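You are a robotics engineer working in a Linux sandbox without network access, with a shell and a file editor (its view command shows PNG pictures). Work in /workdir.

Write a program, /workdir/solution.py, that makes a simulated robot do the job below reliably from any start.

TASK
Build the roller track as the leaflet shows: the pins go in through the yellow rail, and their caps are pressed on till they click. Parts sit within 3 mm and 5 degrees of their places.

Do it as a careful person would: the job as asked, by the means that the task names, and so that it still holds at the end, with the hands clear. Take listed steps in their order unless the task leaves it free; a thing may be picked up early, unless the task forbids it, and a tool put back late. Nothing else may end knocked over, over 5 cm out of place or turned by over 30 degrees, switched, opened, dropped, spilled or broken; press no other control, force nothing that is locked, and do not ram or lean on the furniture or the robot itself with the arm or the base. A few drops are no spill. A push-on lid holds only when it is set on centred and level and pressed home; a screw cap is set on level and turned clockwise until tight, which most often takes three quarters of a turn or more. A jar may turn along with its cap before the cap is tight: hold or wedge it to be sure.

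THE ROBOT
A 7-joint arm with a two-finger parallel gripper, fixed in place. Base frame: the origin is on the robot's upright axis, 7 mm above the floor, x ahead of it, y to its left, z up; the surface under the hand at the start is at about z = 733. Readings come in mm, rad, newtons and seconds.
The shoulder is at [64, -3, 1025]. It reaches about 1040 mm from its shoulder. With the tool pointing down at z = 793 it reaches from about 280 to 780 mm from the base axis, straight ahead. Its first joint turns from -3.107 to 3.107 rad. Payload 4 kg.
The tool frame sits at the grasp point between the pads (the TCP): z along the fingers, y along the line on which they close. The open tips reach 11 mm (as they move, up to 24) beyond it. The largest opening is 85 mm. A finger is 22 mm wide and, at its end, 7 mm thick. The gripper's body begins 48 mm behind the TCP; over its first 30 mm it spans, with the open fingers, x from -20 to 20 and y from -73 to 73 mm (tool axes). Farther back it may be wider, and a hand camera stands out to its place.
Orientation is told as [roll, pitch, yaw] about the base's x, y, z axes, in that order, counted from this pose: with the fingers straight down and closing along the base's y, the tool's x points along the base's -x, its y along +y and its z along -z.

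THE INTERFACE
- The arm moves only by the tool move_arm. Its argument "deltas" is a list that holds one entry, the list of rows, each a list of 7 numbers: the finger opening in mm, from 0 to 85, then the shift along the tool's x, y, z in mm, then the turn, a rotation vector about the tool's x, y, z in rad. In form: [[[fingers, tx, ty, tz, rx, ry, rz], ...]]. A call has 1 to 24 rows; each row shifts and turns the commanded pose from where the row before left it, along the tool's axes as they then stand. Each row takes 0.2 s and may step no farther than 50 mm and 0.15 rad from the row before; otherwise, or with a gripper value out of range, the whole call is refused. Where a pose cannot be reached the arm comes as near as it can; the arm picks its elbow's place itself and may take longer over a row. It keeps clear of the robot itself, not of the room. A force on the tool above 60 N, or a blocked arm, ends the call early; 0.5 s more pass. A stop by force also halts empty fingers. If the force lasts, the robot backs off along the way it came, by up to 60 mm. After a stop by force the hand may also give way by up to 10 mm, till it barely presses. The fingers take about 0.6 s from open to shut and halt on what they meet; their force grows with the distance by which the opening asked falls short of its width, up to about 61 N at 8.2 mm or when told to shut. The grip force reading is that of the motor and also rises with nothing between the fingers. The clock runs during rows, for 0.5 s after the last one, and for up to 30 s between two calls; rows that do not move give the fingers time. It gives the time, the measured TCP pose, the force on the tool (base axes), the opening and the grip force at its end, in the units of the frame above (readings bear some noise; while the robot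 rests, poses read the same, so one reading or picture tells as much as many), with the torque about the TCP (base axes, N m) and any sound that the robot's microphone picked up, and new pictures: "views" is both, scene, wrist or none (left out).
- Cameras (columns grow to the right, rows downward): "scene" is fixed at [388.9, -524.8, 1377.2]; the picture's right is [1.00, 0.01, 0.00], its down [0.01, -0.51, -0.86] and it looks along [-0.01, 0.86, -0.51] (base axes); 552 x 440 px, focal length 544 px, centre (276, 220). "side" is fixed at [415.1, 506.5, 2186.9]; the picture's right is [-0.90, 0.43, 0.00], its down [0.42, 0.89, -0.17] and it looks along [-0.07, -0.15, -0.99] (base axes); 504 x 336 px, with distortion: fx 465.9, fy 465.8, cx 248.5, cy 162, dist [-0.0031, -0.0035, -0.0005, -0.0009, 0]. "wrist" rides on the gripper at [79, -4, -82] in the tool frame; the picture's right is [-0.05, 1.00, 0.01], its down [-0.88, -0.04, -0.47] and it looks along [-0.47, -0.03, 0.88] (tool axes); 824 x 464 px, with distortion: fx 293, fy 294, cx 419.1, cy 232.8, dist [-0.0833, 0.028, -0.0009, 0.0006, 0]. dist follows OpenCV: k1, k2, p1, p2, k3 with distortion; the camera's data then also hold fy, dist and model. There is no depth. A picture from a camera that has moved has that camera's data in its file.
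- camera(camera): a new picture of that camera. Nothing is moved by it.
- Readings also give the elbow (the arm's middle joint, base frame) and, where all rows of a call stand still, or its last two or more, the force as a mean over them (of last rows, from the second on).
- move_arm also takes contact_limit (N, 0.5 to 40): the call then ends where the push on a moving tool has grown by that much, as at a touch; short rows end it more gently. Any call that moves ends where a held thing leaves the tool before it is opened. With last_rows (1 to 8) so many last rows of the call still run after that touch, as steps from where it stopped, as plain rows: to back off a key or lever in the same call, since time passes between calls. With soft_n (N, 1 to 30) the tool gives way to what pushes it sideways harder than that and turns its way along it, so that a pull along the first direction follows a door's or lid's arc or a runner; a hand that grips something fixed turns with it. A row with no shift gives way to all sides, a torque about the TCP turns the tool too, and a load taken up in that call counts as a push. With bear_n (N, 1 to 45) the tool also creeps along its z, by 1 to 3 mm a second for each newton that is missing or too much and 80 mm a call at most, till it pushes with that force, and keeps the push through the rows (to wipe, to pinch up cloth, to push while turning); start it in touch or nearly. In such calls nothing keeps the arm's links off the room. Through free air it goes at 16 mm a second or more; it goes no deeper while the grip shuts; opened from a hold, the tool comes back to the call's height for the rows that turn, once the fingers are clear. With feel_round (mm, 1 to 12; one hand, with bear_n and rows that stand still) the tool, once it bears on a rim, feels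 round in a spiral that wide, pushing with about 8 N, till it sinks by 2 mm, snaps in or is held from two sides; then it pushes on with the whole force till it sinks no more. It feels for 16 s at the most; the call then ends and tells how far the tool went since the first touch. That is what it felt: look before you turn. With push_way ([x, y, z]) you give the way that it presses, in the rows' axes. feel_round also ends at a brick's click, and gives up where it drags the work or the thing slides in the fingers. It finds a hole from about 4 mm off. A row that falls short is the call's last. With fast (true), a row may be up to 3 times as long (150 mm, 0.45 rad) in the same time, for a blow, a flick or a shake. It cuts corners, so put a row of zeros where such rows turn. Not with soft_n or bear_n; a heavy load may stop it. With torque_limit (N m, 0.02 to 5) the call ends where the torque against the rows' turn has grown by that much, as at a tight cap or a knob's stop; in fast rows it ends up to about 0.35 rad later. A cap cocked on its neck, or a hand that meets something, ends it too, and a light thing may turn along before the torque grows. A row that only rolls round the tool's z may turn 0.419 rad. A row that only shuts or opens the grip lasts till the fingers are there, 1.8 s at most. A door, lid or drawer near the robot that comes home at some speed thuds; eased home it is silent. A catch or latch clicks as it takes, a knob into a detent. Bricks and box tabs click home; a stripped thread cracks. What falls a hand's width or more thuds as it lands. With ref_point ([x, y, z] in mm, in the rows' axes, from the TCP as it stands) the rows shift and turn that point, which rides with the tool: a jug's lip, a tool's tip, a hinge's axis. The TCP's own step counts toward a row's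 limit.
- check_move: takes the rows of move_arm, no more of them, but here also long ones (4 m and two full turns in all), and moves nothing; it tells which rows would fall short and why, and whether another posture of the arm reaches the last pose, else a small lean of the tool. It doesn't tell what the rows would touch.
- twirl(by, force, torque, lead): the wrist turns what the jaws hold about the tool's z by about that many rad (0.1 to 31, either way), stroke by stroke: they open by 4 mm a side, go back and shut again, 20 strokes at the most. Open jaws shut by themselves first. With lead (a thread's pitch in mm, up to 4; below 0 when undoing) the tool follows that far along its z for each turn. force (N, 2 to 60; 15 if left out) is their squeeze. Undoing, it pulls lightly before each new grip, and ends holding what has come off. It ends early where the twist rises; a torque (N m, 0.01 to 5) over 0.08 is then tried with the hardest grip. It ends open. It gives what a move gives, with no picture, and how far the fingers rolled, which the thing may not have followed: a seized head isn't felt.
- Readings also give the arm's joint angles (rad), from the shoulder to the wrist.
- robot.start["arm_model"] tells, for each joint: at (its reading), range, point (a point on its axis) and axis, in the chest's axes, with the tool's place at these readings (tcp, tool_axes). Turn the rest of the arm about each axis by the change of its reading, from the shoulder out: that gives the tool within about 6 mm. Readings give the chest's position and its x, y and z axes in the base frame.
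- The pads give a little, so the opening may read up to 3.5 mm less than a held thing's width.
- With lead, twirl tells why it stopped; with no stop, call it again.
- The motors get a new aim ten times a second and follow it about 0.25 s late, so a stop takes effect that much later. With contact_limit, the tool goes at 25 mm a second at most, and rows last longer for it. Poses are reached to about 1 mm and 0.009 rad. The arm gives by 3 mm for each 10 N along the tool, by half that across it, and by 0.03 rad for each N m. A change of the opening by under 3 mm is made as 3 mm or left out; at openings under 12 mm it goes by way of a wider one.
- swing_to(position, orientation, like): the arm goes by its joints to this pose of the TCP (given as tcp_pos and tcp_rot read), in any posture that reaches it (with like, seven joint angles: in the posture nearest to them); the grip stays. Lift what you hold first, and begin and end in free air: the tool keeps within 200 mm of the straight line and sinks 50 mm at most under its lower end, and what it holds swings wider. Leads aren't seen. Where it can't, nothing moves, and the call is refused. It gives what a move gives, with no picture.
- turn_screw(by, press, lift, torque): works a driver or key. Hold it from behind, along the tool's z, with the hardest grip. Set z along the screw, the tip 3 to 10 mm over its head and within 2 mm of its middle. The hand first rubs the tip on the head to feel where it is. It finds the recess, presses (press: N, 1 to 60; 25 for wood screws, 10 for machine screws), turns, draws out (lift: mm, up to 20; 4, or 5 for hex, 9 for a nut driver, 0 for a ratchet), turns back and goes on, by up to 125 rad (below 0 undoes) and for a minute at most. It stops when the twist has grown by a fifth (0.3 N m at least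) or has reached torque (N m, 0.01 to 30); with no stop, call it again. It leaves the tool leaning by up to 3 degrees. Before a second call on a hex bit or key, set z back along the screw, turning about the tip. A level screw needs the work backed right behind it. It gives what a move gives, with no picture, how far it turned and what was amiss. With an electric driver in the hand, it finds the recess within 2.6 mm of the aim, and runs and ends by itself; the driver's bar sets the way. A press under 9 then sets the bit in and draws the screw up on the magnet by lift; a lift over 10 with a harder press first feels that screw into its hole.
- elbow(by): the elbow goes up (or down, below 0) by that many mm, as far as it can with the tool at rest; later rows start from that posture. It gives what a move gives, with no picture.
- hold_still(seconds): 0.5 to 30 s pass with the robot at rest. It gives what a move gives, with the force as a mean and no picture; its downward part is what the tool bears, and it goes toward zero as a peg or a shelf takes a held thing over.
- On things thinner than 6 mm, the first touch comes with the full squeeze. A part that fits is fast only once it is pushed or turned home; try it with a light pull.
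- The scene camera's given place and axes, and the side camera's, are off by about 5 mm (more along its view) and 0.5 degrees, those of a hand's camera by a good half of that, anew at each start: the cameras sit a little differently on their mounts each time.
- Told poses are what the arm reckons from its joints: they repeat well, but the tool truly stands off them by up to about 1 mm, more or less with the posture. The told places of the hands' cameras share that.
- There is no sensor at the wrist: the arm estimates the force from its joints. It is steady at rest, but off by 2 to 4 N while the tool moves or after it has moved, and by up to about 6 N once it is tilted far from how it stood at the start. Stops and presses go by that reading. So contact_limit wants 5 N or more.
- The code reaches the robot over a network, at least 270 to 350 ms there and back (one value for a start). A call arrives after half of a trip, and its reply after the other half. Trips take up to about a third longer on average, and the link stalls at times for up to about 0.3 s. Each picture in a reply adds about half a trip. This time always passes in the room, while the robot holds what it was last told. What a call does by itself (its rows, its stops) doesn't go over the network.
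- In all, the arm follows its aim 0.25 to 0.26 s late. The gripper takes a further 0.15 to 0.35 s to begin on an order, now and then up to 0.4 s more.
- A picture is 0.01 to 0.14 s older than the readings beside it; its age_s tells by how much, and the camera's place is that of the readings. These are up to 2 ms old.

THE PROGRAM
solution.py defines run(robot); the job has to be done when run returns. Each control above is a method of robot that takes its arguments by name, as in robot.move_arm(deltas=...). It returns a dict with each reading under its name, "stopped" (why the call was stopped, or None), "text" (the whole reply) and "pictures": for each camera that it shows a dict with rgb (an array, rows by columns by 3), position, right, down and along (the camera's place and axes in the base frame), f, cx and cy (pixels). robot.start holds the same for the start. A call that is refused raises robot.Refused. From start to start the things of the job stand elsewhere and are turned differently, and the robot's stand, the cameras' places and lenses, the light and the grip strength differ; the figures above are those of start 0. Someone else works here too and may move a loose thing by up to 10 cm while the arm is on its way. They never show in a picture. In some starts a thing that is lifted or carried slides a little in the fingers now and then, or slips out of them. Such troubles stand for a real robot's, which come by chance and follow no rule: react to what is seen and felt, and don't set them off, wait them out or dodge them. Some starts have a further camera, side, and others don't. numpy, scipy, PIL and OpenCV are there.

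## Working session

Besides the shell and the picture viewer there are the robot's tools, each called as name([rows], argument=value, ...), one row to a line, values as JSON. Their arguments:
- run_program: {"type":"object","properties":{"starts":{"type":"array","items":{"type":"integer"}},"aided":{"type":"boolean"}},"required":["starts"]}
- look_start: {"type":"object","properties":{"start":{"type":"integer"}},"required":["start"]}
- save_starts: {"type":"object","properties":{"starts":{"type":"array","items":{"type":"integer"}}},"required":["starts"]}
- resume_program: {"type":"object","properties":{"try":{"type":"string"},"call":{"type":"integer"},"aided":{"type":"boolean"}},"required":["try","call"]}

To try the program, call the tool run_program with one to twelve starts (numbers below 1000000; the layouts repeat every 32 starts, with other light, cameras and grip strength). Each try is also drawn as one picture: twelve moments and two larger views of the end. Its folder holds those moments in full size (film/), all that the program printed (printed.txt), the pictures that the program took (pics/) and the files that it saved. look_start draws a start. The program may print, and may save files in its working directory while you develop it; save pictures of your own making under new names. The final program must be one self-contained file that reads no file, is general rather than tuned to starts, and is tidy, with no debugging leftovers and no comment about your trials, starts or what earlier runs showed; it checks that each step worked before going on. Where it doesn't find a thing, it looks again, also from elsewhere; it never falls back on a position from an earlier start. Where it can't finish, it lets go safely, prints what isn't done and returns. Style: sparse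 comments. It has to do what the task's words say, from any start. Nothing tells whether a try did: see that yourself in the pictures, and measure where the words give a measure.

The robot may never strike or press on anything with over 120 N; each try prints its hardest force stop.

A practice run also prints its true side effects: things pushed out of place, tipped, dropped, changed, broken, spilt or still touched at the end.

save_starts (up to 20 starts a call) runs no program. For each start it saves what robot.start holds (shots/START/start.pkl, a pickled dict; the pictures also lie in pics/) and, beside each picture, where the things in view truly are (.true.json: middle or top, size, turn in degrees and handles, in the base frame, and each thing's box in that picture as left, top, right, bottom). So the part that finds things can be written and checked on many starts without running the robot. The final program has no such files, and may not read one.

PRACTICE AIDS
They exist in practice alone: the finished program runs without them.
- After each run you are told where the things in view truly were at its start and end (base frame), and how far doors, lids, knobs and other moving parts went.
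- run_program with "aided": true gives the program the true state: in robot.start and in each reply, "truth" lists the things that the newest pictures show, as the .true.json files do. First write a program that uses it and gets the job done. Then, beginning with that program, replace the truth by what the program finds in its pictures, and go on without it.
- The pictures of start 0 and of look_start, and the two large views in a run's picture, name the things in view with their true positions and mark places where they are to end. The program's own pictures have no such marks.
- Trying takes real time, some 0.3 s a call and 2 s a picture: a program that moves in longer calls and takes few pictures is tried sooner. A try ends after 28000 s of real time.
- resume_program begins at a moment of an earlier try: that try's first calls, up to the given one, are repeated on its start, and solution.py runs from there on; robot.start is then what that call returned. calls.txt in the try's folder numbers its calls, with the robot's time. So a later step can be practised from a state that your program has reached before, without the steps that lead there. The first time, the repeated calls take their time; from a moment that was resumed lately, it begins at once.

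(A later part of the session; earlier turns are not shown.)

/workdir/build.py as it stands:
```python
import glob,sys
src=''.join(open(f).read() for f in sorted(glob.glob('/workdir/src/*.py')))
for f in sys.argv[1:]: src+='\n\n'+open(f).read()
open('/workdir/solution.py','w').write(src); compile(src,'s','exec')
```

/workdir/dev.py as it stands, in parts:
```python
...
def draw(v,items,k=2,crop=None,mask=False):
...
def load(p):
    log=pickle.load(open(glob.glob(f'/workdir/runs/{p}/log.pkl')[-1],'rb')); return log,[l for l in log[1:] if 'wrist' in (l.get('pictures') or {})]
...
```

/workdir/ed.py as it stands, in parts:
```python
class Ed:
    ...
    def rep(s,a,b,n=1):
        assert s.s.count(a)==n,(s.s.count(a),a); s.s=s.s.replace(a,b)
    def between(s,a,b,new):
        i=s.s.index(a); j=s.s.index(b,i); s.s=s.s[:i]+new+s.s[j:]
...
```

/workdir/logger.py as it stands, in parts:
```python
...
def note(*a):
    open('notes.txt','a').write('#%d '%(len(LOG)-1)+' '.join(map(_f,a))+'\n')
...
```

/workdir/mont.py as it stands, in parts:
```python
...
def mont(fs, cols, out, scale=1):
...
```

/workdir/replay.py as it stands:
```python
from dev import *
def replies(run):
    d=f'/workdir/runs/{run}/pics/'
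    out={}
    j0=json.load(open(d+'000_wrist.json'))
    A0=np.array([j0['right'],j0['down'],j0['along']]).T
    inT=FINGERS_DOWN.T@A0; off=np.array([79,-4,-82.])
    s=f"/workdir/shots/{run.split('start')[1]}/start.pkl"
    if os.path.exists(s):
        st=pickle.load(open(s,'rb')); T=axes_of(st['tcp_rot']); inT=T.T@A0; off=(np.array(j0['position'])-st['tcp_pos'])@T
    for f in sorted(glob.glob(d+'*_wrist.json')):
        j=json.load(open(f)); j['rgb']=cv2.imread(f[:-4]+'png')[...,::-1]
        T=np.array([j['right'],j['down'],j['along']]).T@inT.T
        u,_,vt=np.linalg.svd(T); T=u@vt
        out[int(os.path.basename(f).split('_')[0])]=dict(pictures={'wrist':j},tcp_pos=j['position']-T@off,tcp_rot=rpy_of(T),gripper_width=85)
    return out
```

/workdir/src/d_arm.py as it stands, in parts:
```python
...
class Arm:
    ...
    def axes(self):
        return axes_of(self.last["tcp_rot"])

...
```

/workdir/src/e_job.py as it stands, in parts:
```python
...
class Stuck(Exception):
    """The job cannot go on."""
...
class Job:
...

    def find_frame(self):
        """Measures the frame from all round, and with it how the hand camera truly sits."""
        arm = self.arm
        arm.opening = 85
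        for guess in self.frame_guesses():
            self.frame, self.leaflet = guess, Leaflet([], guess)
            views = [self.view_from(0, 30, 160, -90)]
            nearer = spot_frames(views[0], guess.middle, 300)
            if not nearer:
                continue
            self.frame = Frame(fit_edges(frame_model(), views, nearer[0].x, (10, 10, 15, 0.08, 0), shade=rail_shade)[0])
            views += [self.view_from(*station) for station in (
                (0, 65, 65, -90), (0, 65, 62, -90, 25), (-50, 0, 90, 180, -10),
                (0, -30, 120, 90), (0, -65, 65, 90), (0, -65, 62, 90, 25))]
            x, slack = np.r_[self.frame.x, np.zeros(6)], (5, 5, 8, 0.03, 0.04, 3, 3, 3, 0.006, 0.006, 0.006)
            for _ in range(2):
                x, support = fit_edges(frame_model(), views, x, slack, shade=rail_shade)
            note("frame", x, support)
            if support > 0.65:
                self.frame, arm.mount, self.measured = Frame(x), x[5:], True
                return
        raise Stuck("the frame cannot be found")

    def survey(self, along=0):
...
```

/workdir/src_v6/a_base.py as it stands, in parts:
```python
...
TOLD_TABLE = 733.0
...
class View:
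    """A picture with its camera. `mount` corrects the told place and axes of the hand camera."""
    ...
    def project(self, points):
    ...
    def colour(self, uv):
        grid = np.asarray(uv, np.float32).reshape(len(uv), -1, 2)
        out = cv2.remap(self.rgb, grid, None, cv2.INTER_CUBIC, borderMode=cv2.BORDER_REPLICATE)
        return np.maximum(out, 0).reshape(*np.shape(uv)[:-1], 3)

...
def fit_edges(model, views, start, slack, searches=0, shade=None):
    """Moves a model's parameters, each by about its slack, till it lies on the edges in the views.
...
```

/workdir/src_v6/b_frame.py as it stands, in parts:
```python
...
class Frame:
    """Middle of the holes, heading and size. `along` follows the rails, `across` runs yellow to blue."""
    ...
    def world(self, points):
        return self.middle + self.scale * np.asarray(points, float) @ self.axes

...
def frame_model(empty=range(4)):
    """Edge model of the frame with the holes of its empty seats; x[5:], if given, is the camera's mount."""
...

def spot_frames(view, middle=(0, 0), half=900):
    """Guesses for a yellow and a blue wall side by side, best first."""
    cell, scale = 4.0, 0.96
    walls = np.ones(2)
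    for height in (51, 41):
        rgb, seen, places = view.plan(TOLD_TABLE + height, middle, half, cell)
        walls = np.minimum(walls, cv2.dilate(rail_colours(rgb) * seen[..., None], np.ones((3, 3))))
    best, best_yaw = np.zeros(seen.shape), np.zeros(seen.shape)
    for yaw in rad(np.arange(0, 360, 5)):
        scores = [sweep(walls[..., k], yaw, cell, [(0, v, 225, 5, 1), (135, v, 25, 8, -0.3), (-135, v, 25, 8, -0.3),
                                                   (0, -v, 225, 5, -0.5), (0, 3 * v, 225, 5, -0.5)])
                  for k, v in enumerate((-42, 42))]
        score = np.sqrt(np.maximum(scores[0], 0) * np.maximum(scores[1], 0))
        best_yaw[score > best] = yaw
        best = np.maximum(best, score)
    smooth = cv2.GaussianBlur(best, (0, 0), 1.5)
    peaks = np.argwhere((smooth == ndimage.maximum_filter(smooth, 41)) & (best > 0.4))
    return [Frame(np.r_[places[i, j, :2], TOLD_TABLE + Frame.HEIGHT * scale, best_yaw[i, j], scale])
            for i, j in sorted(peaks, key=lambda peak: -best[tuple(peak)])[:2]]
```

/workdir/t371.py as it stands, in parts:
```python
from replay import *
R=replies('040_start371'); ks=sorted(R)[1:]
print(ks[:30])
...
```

View /workdir/v/a.png

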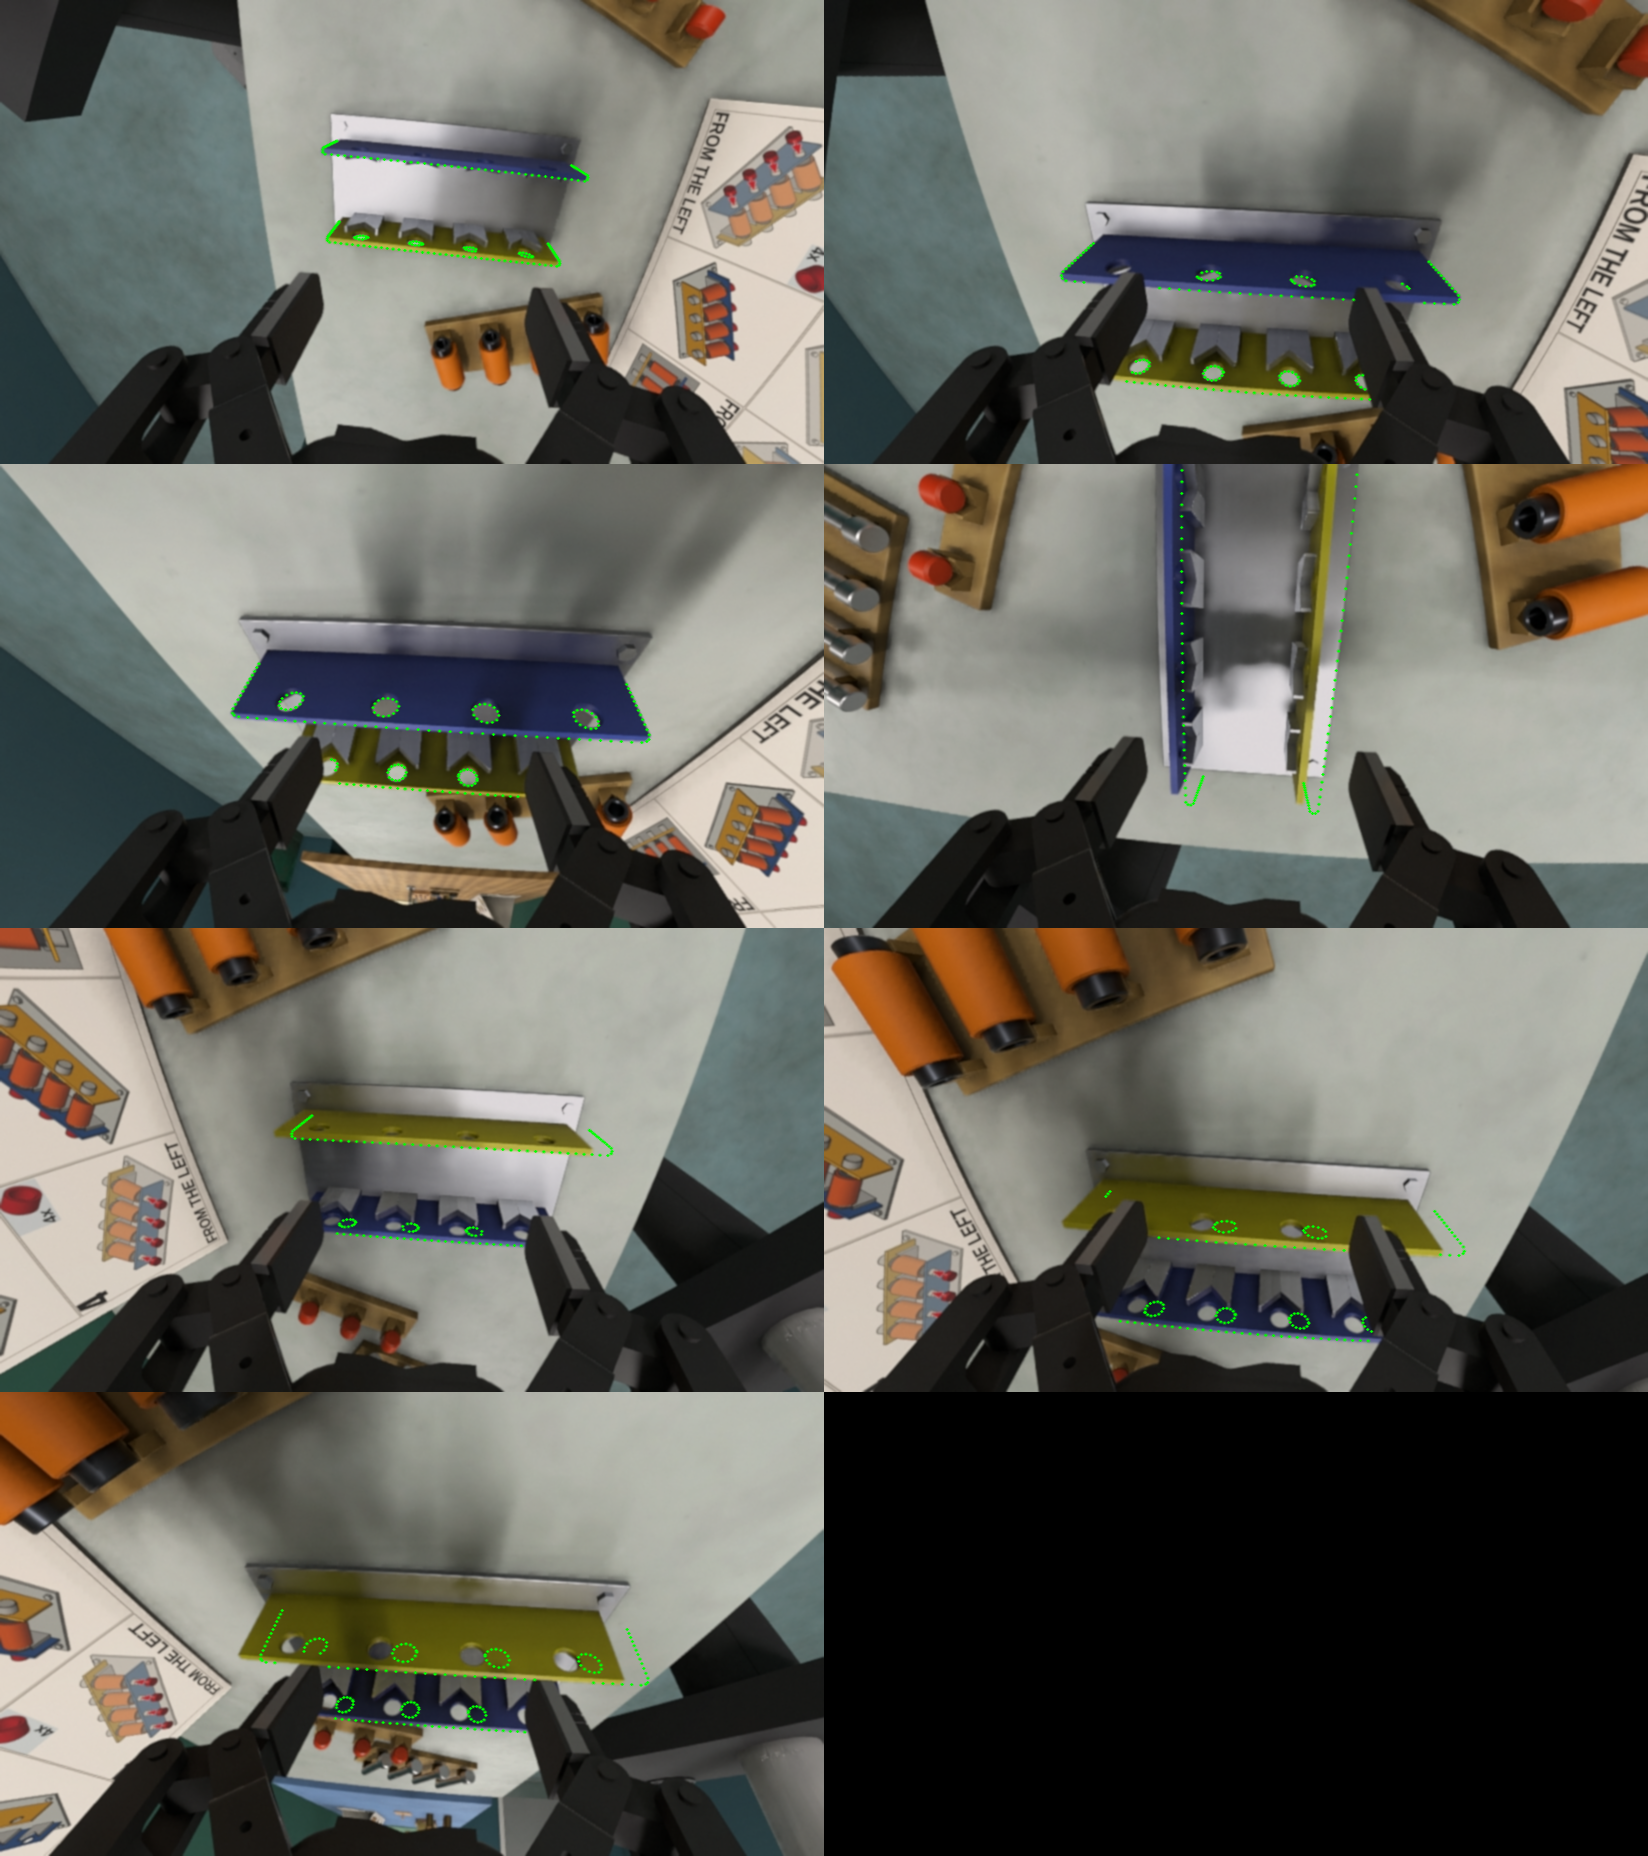

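```bash
cd /workdir && cat > t372.py <<'EOF'
from replay import *
from scipy.optimize import least_squares
X=[]
for f in glob.glob('runs/*/notes.txt'):
    for l in open(f):
        g=re.match(r'#\d+ frame \[([^\]]*)\] (\S+)',l)
        if g and len(g[1].split())==11: X.append((f.split('start')[1].split('/')[0],np.r_[np.array(g[1].split(),float),float(g[2])]))
X=np.array(list(dict(X).values())); print(len(X)); print(X.min(0)[[2,4,5,6,7,11]],X.max(0)[[2,4,5,6,7,11]],X.std(0)[[2,4,5,6,7,11]])
R=replies('040_start371'); ks=sorted(R)[1:]
V=[View(R[k]) for k in ks[:7]]
fr=spot_frames(V[0],V[0].tcp,300)
x0,s=fit_edges(frame_model(),V[:1],fr[0].x,(10,10,15,.08,0),shade=rail_shade)
t=time.time()
for v in V:
    x=x0
    for _ in range(2):
        x,s=fit_edges(frame_model(),[v],x,(10,10,15,.08,0),shade=rail_shade); print(Frame(x0).axes@(x-x0)[:3],round(s,2),end='   ')
    print()
print(time.time()-t)
EOF
python3 t372.py
```

```text
83
[774.3    0.92  -2.5   -2.8   -9.3    0.82] [795.6    1.     6.6    5.8    7.1    0.96] [5.72 0.02 1.77 1.59 3.72 0.03]
[-0.02 -0.02 -0.03] 0.9   [ 0.01 -0.01 -0.04] 0.9   
[-0.18 -1.27  4.51] 0.95   [-0.18 -1.28  4.5 ] 0.94   
[ 0.58 -4.76  8.78] 0.9   [ 0.59 -4.76  8.78] 0.9   
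[  9.72   6.75 -19.84] 0.61   [ 14.29   6.73 -19.76] 0.6   
[-4.37 -8.41 13.97] 0.38   [ -8.73 -16.83  40.01] 0.4   
[-0.89 -7.29  4.15] 0.19   [-0.91 -7.2   4.1 ] 0.2   
[-3.4   7.85 -4.83] 0.17   [ 1.16  8.36 -4.73] 0.19   
0.2573275566101074
```

```bash
cd /workdir && cat > mkfr.py <<'EOF'
from replay import *
D={}
for f in sorted(glob.glob('runs/*/log.pkl'))[::-1]:
    p=f.split('/')[1]; s=p.split('start')[1]
    if s in D or not s.isdigit(): continue
    try:
        log=pickle.load(open(f,'rb'))
        R=[l for l in log[1:] if 'find_frame' in l.get('_tag','') and 'wrist' in (l.get('pictures') or {})]
    except Exception as e: continue
    if len(R)>=7: D[s]=[{k:r[k] for k in('pictures','tcp_pos','tcp_rot','gripper_width')} for r in R[-7:]]
for d in sorted(glob.glob('runs/039_*')+glob.glob('runs/040_*')):
    R=replies(d.split('/')[1]); D[d.split('start')[1]]=[R[k] for k in sorted(R)[1:8]]
print(len(D)); pickle.dump(D,open('frames.pkl','wb'))
EOF
time python3 mkfr.py; ls -la frames.pkl; df -h . | tail -1; free -g | head -2
```

```text
105
-rw-r--r-- 1 agent agent 843471386 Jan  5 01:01 frames.pkl
/dev/vda        252G   23G   59G  29% /
               total        used        free      shared  buff/cache   available
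Mem:               3           0           1           0           1           3
real	0m38.485s
user	0m29.217s
sys	0m4.500s
```

```bash
cd /workdir && mkdir -p frs && python3 -c "
import pickle
D=pickle.load(open('frames.pkl','rb'))
for k,v in D.items(): pickle.dump(v,open(f'frs/{k}.pkl','wb'))
" && rm frames.pkl && cat > tfr.py <<'EOF'
from replay import *
from scipy.optimize import least_squares
import copy
SL=np.array((5,5,8,.03,.04,3,3,3,.006,.006,.006)); S1=(10,10,15,.08,0)
def first(V):
    fr=spot_frames(V[0],V[0].tcp,300)
    return fit_edges(frame_model(),V[:1],fr[0].x,S1,shade=rail_shade)[0]
def old(V,x0):
    x=np.r_[x0,np.zeros(6)]
    for _ in range(2): x,s=fit_edges(frame_model(),V,x,SL,shade=rail_shade)
    return x,s
def new(views,x0):
    rough=Frame(x0); model=frame_model(); start=np.r_[x0,np.zeros(6)]
    targets=[]
    for view in views:
        fits=(fit_edges(model,[view],np.r_[rough.world((u,v,0)),x0[3:]],S1,shade=rail_shade) for u,v in product((0,-10,10,-20,20),repeat=2))
        best=None,0
        for fit in fits:
            if fit[1]>best[1]: best=fit
            if fit[1]>0.8: break
        if best[1]>0.65: targets.append((view,view.project(model(best[0],view,False))[::8]))
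    def misses(x):
        return np.concatenate([(x-start)/SL]+[(view.project(model(x,view,False))[::8]-uv).ravel()/3 for view,uv in targets])
    x=least_squares(misses,start,x_scale=SL,loss='cauchy').x
    for _ in range(2): x,s=fit_edges(model,views,x,SL,shade=rail_shade)
    return x,s,len(targets)
def scat(views,x0):
    model=frame_model(); rng=np.random.default_rng(0); best=None,0
    for k in range(40):
        x=np.r_[x0,np.zeros(6)]+SL*rng.normal(size=11)*min(k,1.3)
        x=fit_edges(model,views[:1],x,np.r_[S1,np.zeros(6)],shade=rail_shade)[0]
        for _ in range(2): x,s=fit_edges(model,views,x,SL,shade=rail_shade)
        if s>best[1]: best=x,s
        if s>.78: break
    return (*best,k)
def perturb(R,m):
    out=[]
    for r in R:
        v=View(r,mount=m); p=dict(r['pictures']['wrist']); p['position']=v.eye; p['right'],p['down'],p['along']=v.axes.T
        out.append({**r,'pictures':{'wrist':p}})
    return out
if __name__=='__main__':
    R=pickle.load(open('frs/371.pkl','rb')); V=[View(r) for r in R]; x0=first(V)
    for f in old,new,scat:
        t=time.time(); print(f.__name__,*f(V,x0),round(time.time()-t,1))
    np.set_printoptions(precision=4); print(new(V,x0))
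EOF
python3 tfr.py
```

```text
old [552.62 149.77 786.16   0.72   0.93  -4.07   9.33 -11.77   0.     0.     0.  ] 0.41444755 0.3
new [551.17 158.7  778.03   0.71   0.93   3.32  -1.39  -8.21  -0.    -0.01   0.01] 0.8033538 7 1.0
scat [551.17 158.7  778.08   0.71   0.93   3.28  -1.34  -8.25  -0.    -0.01   0.01] 0.80513096 1 0.6
(array([551.1744, 158.7   , 778.0321,   0.7115,   0.9284,   3.3182,  -1.3919,  -8.2131,  -0.0013,  -0.0094,   0.0094]), np.float32(0.8033538), 7)
```

```bash
cd /workdir && cat > tfr2.py <<'EOF'
from tfr import *
rng=np.random.default_rng(int(sys.argv[1])); out=[]
for f in sorted(glob.glob('frs/*.pkl'))[int(sys.argv[1])::2]:
    R=pickle.load(open(f,'rb')); V=[View(r) for r in R]
    try: x0=first(V)
    except IndexError: print(f,'no first'); continue
    ref,s0,_=new(V,x0); row=[s0,x0[2]-ref[2]]
    m=rng.normal(size=6)*[2.5,2.5,5,.008,.008,.008]
    V=[View(r) for r in perturb(R,m)]; x0=first(V)
    for g in old,new,scat:
        t=time.time(); x,s,*n=g(V,x0); e=np.linalg.norm(x[:3]-ref[:3]); row+=[e,s,time.time()-t]
        if e>0.5 and (g is not old or s>.6): print(f,g.__name__,round(e,1),round(s,2),round(s0,2),n,flush=True)
    out.append(row)
o=np.array(out); print(len(o),'min support',o[:,0].min(),'z0 err',o[:,1].min(),o[:,1].max(),'fails',(o[:,2::3]>.5).sum(0),'max t',o[:,4::3].max(0))
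EOF
(OMP_NUM_THREADS=1 python3 tfr2.py 0 > /tmp/o0 2>&1 &  OMP_NUM_THREADS=1 python3 tfr2.py 1 > /tmp/o1 2>&1; wait); cat /tmp/o0 /tmp/o1
```

```text
frs/140.pkl old 6.7 0.63 0.83 []
frs/152.pkl old 4.3 0.64 0.94 []
frs/210.pkl new 132.6 0.34 0.95 [2]
frs/352.pkl old 6.7 0.69 0.91 []
53 min support 0.8161175847053528 z0 err -13.554968747699945 12.777239184265568 fails [4 1 0] max t [0.33 3.13 1.29]
frs/128.pkl old 3.8 0.66 0.91 []
frs/138.pkl old 6.6 0.63 0.91 []
frs/156.pkl old 4.5 0.92 0.65 []
frs/156.pkl scat 4.5 0.92 0.65 [0]
frs/164.pkl old 6.7 0.6 0.86 []
frs/82.pkl old 149.5 0.87 0.56 []
frs/82.pkl new 149.4 0.87 0.56 [7]
frs/82.pkl scat 149.4 0.87 0.56 [0]
52 min support 0.5643815398216248 z0 err -172.0626698356731 14.5935167693749 fails [5 1 2] max t [0.32 3.14 0.65]
```

```bash
cd /workdir && cat > tfr3.py <<'EOF'
from tfr import *
R=pickle.load(open('frs/82.pkl','rb')); V=[View(r) for r in R]
ims=[]
for fr in spot_frames(V[0],V[0].tcp,300):
    x,s=fit_edges(frame_model(),V[:1],fr.x,S1,shade=rail_shade); print(fr.x,x,s)
    ims+=[draw(V[0],[(frame_model(),fr.x)],k=1),draw(V[0],[(frame_model(),x)],k=1)]
mont(ims,2,'v/a.png')
o=[]
for f in sorted(glob.glob('frs/*.pkl')):
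    v=View(pickle.load(open(f,'rb'))[0])
    r=[fit_edges(frame_model(),[v],fr.x,S1,shade=rail_shade) for fr in spot_frames(v,v.tcp,300)]
    if len(r)>1 or r[0][1]<.75: print(f,[(round(x[2]),round(float(s),2)) for x,s in r])
EOF
python3 tfr3.py
```

```text
[468.5  203.3  777.16   0.7    0.96] [467.8  204.85 772.91   0.69   0.96] 0.31662065
frs/156.pkl [(769, 0.6)]
frs/157.pkl [(777, 0.68)]
frs/159.pkl [(765, 0.52)]
frs/176.pkl [(770, 0.65)]
frs/177.pkl [(795, 0.44)]
frs/210.pkl [(787, 0.63)]
frs/250.pkl [(781, 0.7)]
frs/281.pkl [(789, 0.65)]
frs/313.pkl [(778, 0.63)]
frs/353.pkl [(790, 0.53)]
frs/356.pkl [(785, 0.53)]
frs/357.pkl [(778, 0.54)]
frs/358.pkl [(781, 0.49)]
frs/82.pkl [(773, 0.32)]
```

View /workdir/v/a.png

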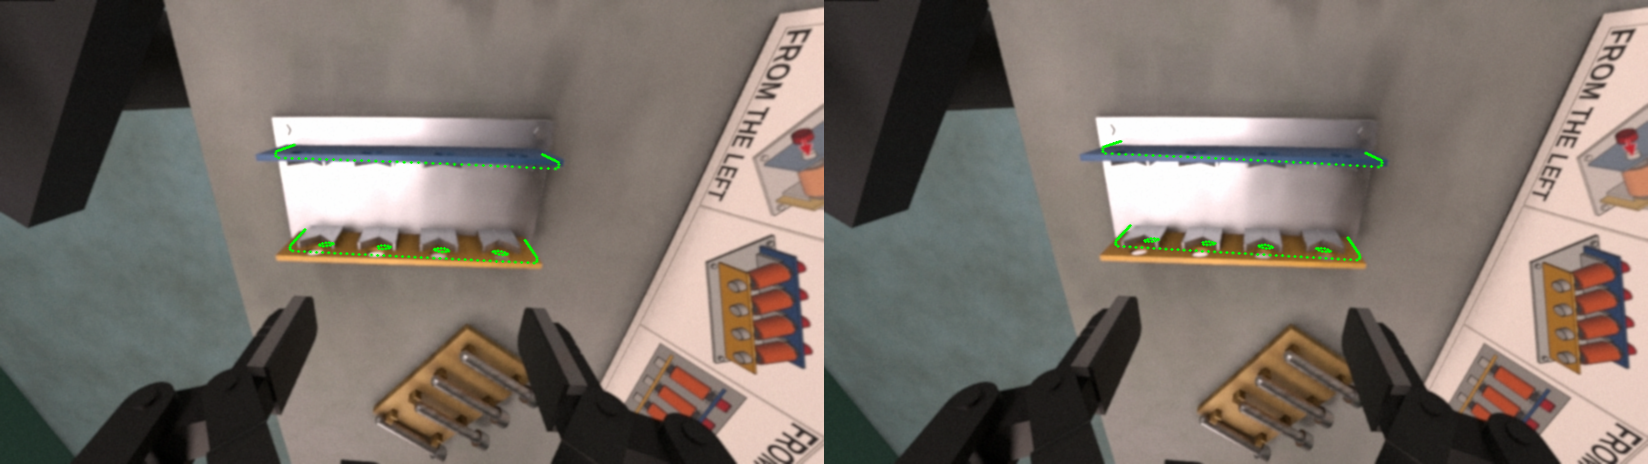

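```bash
cd /workdir && cat > /tmp/e.py <<'EOF'
import sys; sys.path.insert(0,'/workdir')
from ed import Ed
with Ed('b_frame.py') as e:
    e.rep('''def spot_frames(''','''def measure_frame(views, guess):
    """The frame, the camera's mount and their support: the best fit out of scattered first guesses.

    The frame's size and the mount can only be told from several views.
    """
    model, alone = frame_model(), np.r_[10, 10, 15, 0.08, np.zeros(7)]
    slack = np.array([5, 5, 8, 0.03, 0.04, 3, 3, 3, 0.006, 0.006, 0.006]) if len(views) > 1 else alone
    fits = []
    for scatter in [0, *np.random.default_rng(0).normal(size=(30, 11))]:
        x = np.r_[guess.x, np.zeros(6)] + scatter * slack
        for some_views, leeway in ((views[:1], alone), (views, slack), (views, slack)):
            x, support = fit_edges(model, some_views, x, leeway, shade=rail_shade)
        fits.append((Frame(x), x[5:], support))
        if support > 0.82:
            break
    return max(fits, key=lambda fit: fit[2])


def spot_frames(''')
with Ed('e_job.py') as e:
    e.between('''            self.frame = Frame(fit_edges(frame_model(), views, nearer''','''            views += [''','''            self.frame, _, support = measure_frame(views, nearer[0])
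            if support < 0.5 or abs(self.frame.table - TOLD_TABLE) > 45:
                continue
''')
    e.between('''            x, slack = np.r_[self.frame.x''','''                return
        raise Stuck("the frame''','''            frame, mount, support = measure_frame(views, self.frame)
            note("frame", np.r_[frame.x, mount], support)
            if support > 0.65:
                self.frame, arm.mount, self.measured = frame, mount, True
''')
EOF
python3 /tmp/e.py && sed -n '/def find_frame/,/raise Stuck/p' src/e_job.py && cat > tfr2.py <<'EOF'
from tfr import *
rng=np.random.default_rng(int(sys.argv[1])); out=[]
def both(V):
    f0,_,s0=measure_frame(V[:1],spot_frames(V[0],V[0].tcp,300)[0]); f,m,s=measure_frame(V,f0); return f0,s0,f,m,s
for f in sorted(glob.glob('frs/*.pkl'))[int(sys.argv[1])::2]:
    R=pickle.load(open(f,'rb')); V=[View(r) for r in R]
    t=time.time(); f0,s0,ref,m,s=both(V); row=[s0,s,f0.x[2]-ref.x[2],f0.table-TOLD_TABLE,time.time()-t]
    v=View(R[0],mount=m)
    for side in(-1,1):
        c=np.median(v.colour(v.project(ref.world([(u,side*43.5,12) for u in range(-100,100,5)]))),axis=0)
        row+=list(cv2.cvtColor(np.float32([[c]]),cv2.COLOR_RGB2HSV)[0,0,:2])
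    for k in range(2):
        a=both([View(r) for r in perturb(R,rng.normal(size=6)*[2.5,2.5,5,.008,.008,.008])]); e=np.linalg.norm(a[2].middle-ref.middle)
        if e>.4 or a[1]<.7: print(f,e,a[1],a[4],s,flush=True)
    out.append(row)
o=np.array(out); print(len(o),o.min(0),o.max(0),o.mean(0),o.std(0),sep='\n')
EOF
(OMP_NUM_THREADS=1 python3 tfr2.py 0 > /tmp/o0 2>&1 &  OMP_NUM_THREADS=1 python3 tfr2.py 1 > /tmp/o1 2>&1; wait); cat /tmp/o0 /tmp/o1
```

```text
    def find_frame(self):
        """Measures the frame from all round, and with it how the hand camera truly sits."""
        arm = self.arm
        arm.opening = 85
        for guess in self.frame_guesses():
            self.frame, self.leaflet = guess, Leaflet([], guess)
            views = [self.view_from(0, 30, 160, -90)]
            nearer = spot_frames(views[0], guess.middle, 300)
            if not nearer:
                continue
            self.frame, _, support = measure_frame(views, nearer[0])
            if support < 0.5 or abs(self.frame.table - TOLD_TABLE) > 45:
                continue
            views += [self.view_from(*station) for station in (
                (0, 65, 65, -90), (0, 65, 62, -90, 25), (-50, 0, 90, 180, -10),
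                (0, -30, 120, 90), (0, -65, 65, 90), (0, -65, 62, 90, 25))]
            frame, mount, support = measure_frame(views, self.frame)
            note("frame", np.r_[frame.x, mount], support)
            if support > 0.65:
                self.frame, arm.mount, self.measured = frame, mount, True
                return
        raise Stuck("the frame cannot be found")
frs/157.pkl 0.014143671133596027 0.6863196 0.92278314 0.9255626
frs/157.pkl 0.007906854379778325 0.65096253 0.92571837 0.9255626
frs/159.pkl 0.001489568535152215 0.550594 0.9205521 0.921673
frs/159.pkl 0.007003140619776646 0.5252435 0.91673446 0.921673
frs/165.pkl 0.029109672409492728 0.68144745 0.8720409 0.87273365
frs/176.pkl 0.01690877934208038 0.6567818 0.90388787 0.90821815
frs/176.pkl 0.04620741295368539 0.57925516 0.8872749 0.90821815
frs/216.pkl 0.01757668287508974 0.60594016 0.87976295 0.8846773
frs/313.pkl 0.004892221782544047 0.6627439 0.9267151 0.9266337
frs/313.pkl 0.006835186489385023 0.6573914 0.92427343 0.9266337
53
[  0.51   0.82 -13.57 -14.22   0.52  29.11   0.48 199.68   0.36]
[  0.97   0.96  12.82  26.7   10.19  60.71   0.83 231.06   0.68]
[  0.88   0.91  -1.78   4.54   0.99  45.36   0.65 218.88   0.52]
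[0.1  0.03 5.65 9.33 1.37 8.   0.1  8.72 0.06]
frs/156.pkl 0.02686890912287289 0.62650615 0.91435087 0.9211046
frs/156.pkl 0.04683667428586007 0.64606667 0.90687233 0.9211046
frs/353.pkl 0.009036134149461415 0.64419913 0.9292637 0.92971843
frs/353.pkl 0.017003506420552355 0.67667186 0.9287349 0.92971843
frs/357.pkl 0.18675180260026727 0.6972271 0.8233916 0.81580865
frs/357.pkl 0.05894841826922067 0.5808327 0.8218721 0.81580865
52
[  0.56   0.81 -16.62 -15.03   0.5   28.79   0.5  204.09   0.28]
[  0.98   0.96  14.59  22.02  12.72  56.69   0.81 233.91   0.69]
[  0.9    0.91  -1.56   5.28   1.08  42.89   0.65 218.12   0.5 ]
[0.08 0.03 7.04 9.5  2.08 7.64 0.08 7.28 0.08]
```

```bash
cd /workdir && cat > tfr3.py <<'EOF'
from tfr import *
import dev, inspect
src=open('src/b_frame.py').read(); src=src[src.index('def spot_frames'):]
src=src[:src.index('    smooth =')]+'    return best.max()\n'
exec(src.replace('spot_frames','score_frames'))
o=[]
for f in sorted(glob.glob('frs/*.pkl')):
    v=View(pickle.load(open(f,'rb'))[0]); g=spot_frames(v,v.tcp,300)[0]
    a=fit_edges(frame_model(),[v],g.x,S1,shade=rail_shade)[1]
    t=time.time(); b=fit_edges(frame_model(),[v],g.x,S1,2)[1]
    o.append((int(f[4:-4]),score_frames(v,v.tcp,300),a,b,time.time()-t))
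o=np.array(o)
for k in 1,2,3: print(o[np.argsort(o[:,k])[:6]])
EOF
python3 tfr3.py
```

```text
[[ 14.     0.51   0.88   0.88   0.32]
 [156.     0.55   0.6    0.89   0.32]
 [356.     0.61   0.53   0.93   0.35]
 [313.     0.67   0.63   0.95   0.32]
 [357.     0.7    0.54   0.92   0.32]
 [159.     0.73   0.52   0.92   0.34]]
[[ 82.     0.74   0.32   0.85   0.36]
 [177.     0.75   0.44   0.9    0.33]
 [358.     0.88   0.49   0.9    0.31]
 [159.     0.73   0.52   0.92   0.34]
 [356.     0.61   0.53   0.93   0.35]
 [353.     0.73   0.53   0.92   0.32]]
[[216.     0.98   0.82   0.8    0.35]
 [165.     0.98   0.84   0.84   0.34]
 [199.     0.99   0.85   0.84   0.31]
 [ 82.     0.74   0.32   0.85   0.36]
 [ 15.     1.     0.85   0.85   0.32]
 [242.     0.97   0.85   0.86   0.34]]
```

```bash
cd /workdir && cat > tfr4.py <<'EOF'
from tfr import *
rng=np.random.default_rng(int(sys.argv[1])); out=[]
def mf(views,x0):
    model=frame_model(); fits=[]
    for k,scatter in enumerate([0, *np.random.default_rng(0).normal(size=(6, 11))]):
        x=np.r_[x0,np.zeros(6)]+scatter*SL
        x,s=fit_edges(model,views,x,SL,2)
        x,s=fit_edges(model,views,x,SL)
        fits.append((x,s))
        if s>.78: break
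    return (*max(fits,key=lambda f:f[1]),k)
def first(V): return fit_edges(frame_model(),V[:1],spot_frames(V[0],V[0].tcp,300)[0].x,S1,2)[0]
for f in sorted(glob.glob('frs/*.pkl'))[int(sys.argv[1])::2]:
    R=pickle.load(open(f,'rb')); V=[View(r) for r in R]
    ref,m,s0=measure_frame(V,Frame(first(V)))
    V=[View(r) for r in perturb(R,rng.normal(size=6)*[2.5,2.5,5,.008,.008,.008])]
    t=time.time(); x,s,k=mf(V,first(V)); e=np.linalg.norm(x[:3]-ref.middle); out.append((e,s-s0,k,time.time()-t))
    if e>.3 or k: print(f,e,s,s0,k,flush=True)
o=np.array(out); print(len(o),o.min(0),o.max(0),o.mean(0),sep='\n')
EOF
(OMP_NUM_THREADS=1 python3 tfr4.py 0 > /tmp/o0 2>&1 &  OMP_NUM_THREADS=1 python3 tfr4.py 1 > /tmp/o1 2>&1; wait); cat /tmp/o0 /tmp/o1
```

```text
frs/129.pkl 0.012431585122019532 0.9350297 0.9355167 1
frs/139.pkl 8.20180569311645 0.77287275 0.8977238 6
frs/140.pkl 6.69027606731641 0.6287234 0.8323729 6
frs/143.pkl 0.014001731613374304 0.89548343 0.90357184 2
frs/155.pkl 0.021586053398770753 0.8830899 0.91368353 4
frs/191.pkl 0.007972450562818617 0.9319804 0.95517814 4
frs/203.pkl 0.01740314495925481 0.8313726 0.8477273 5
frs/220.pkl 0.0029654058416605654 0.9322579 0.9276124 2
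frs/222.pkl 0.013735067679382878 0.9267182 0.9326388 1
frs/352.pkl 8.560384555749849 0.66690105 0.90892214 6
frs/360.pkl 0.8139320318487557 0.7681998 0.9126763 6
frs/368.pkl 0.03929187806534554 0.87912565 0.8674084 1
frs/370.pkl 11.077932134242358 0.67499036 0.94008 6
frs/372.pkl 8.663480365921874 0.6735414 0.9090863 6
frs/4.pkl 0.049498732063215235 0.90840214 0.90864897 6
53
[ 0.   -0.27  0.    0.54]
[11.08  0.03  6.    2.42]
[ 0.85 -0.02  1.17  0.89]
frs/130.pkl 8.228326867739252 0.8056291 0.9334165 0
frs/138.pkl 0.03327344432031914 0.8825166 0.9084171 1
frs/144.pkl 0.008261601010632528 0.9281183 0.92494154 1
frs/146.pkl 8.74686256167662 0.78987354 0.95693344 0
frs/164.pkl 0.03902027556032177 0.8436751 0.8560656 3
frs/185.pkl 0.01635875665273938 0.94777584 0.94736344 2
frs/194.pkl 4.900497632363096 0.71768486 0.9518798 6
frs/200.pkl 0.021176078742016158 0.94739544 0.94653416 1
frs/207.pkl 0.0030185437952814998 0.92103356 0.93199044 1
frs/359.pkl 0.003589109416192088 0.89182234 0.8936653 4
frs/367.pkl 0.012268547758295134 0.9340429 0.9096716 1
frs/371.pkl 7.533785947165321 0.704233 0.8064849 6
52
[ 0.   -0.23  0.    0.52]
[8.75 0.02 6.   2.09]
[ 0.58 -0.01  0.5   0.72]
```

```bash
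cd /workdir && cat > /tmp/e.py <<'EOF'
import sys; sys.path.insert(0,'/workdir')
from ed import Ed
with Ed('b_frame.py') as e:
    e.between('def measure_frame','def spot_frames','')
    e.rep('def spot_frames(view, middle=(0, 0), half=900):','def spot_frames(view, middle=(0, 0), half=900, least_score=0.4):')
    e.rep('(best > 0.4))','(best > least_score))')
    e.s+='''

def sight_frame(view, near):
    """The frame as one close view shows it, or None."""
    for guess in spot_frames(view, near, 300, 0.15):
        x, support = fit_edges(frame_model(), [view], guess.x, (10, 10, 15, 0.08, 0), 2)
        if support > 0.6 and abs(Frame(x).table - TOLD_TABLE) < 50:
            return Frame(x)
    return None


def measure_frame(views, sighted):
    """The frame, the hand camera's mount and their support: the best fit out of scattered first guesses."""
    model, fits = frame_model(), []
    slack = np.array([5, 5, 8, 0.03, 0.04, 3, 3, 3, 0.006, 0.006, 0.006])
    for scatter in [np.zeros(11), *np.random.default_rng(0).normal(size=(15, 11))]:
        x = np.r_[sighted.x, np.zeros(6)] + np.r_[np.zeros(4), (scatter * slack)[4:]]
        x, _ = fit_edges(model, views[:1], x, np.r_[6, 6, 12, 0.02, np.zeros(7)], 1)
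        for _ in range(2):
            x, support = fit_edges(model, views, x, slack, shade=rail_shade)
        fits.append((Frame(x), x[5:], support))
    return max(fits, key=lambda fit: fit[2])
'''
with Ed('e_job.py') as e:
    e.between('''            nearer = spot_frames(''','''            views += [''','''            sighted = sight_frame(views[0], guess.middle)
            if not sighted:
                continue
            self.frame = sighted
''')
    e.rep('measure_frame(views, self.frame)','measure_frame(views, sighted)')
EOF
python3 /tmp/e.py && cat > tfr2.py <<'EOF'
from tfr import *
import dev
rng=np.random.default_rng(int(sys.argv[1])); out=[]
def mx(a,**k):
    global FITS; FITS=a; return max(a,**k)
src=open('src/b_frame.py').read(); exec(src[src.index('def measure_frame'):].replace('return max(','return mx('))
def both(V):
    f0=sight_frame(V[0],V[0].tcp); f,m,s=measure_frame(V,f0); return f0,f,m,s,sum(np.linalg.norm(g[0].middle-f.middle)<.4 for g in FITS)
for f in sorted(glob.glob('frs/*.pkl'))[int(sys.argv[1])::2]:
    R=pickle.load(open(f,'rb')); V=[View(r) for r in R]
    ref,s,_=scat(V,sight_frame(V[0],V[0].tcp).x)
    t=time.time()
    a=both([View(r) for r in perturb(R,rng.normal(size=6)*[2.5,2.5,5,.008,.008,.008])]); e=np.linalg.norm(a[1].middle-ref[:3])
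    if e>.3 or a[4]<6: print(f,e,a[3],s,a[4],flush=True)
    out.append((e,a[3],a[4],time.time()-t))
o=np.array(out); print(len(o),o.min(0),o.max(0),o.mean(0),sep='\n')
EOF
(OMP_NUM_THREADS=1 python3 tfr2.py 0 > /tmp/o0 2>&1 &  OMP_NUM_THREADS=1 python3 tfr2.py 1 > /tmp/o1 2>&1; wait); cat /tmp/o0 /tmp/o1
```

```text
frs/313.pkl 0.012786513459112766 0.92923677 0.9250928 5
frs/352.pkl 0.013725401722068856 0.9081449 0.90892214 3
53
[0.   0.82 3.   4.32]
[ 0.11  0.95 16.    6.61]
[ 0.03  0.92 12.45  5.4 ]
frs/153.pkl 0.01628088006001325 0.9247684 0.937136 5
frs/207.pkl 0.007256803984127887 0.9226989 0.93199044 5
52
[0.   0.79 5.   4.42]
[ 0.15  0.95 16.    7.07]
[ 0.03  0.91 12.15  5.37]
```

```bash
cd /workdir && python3 build.py logger.py
```

```text
(no output)
```

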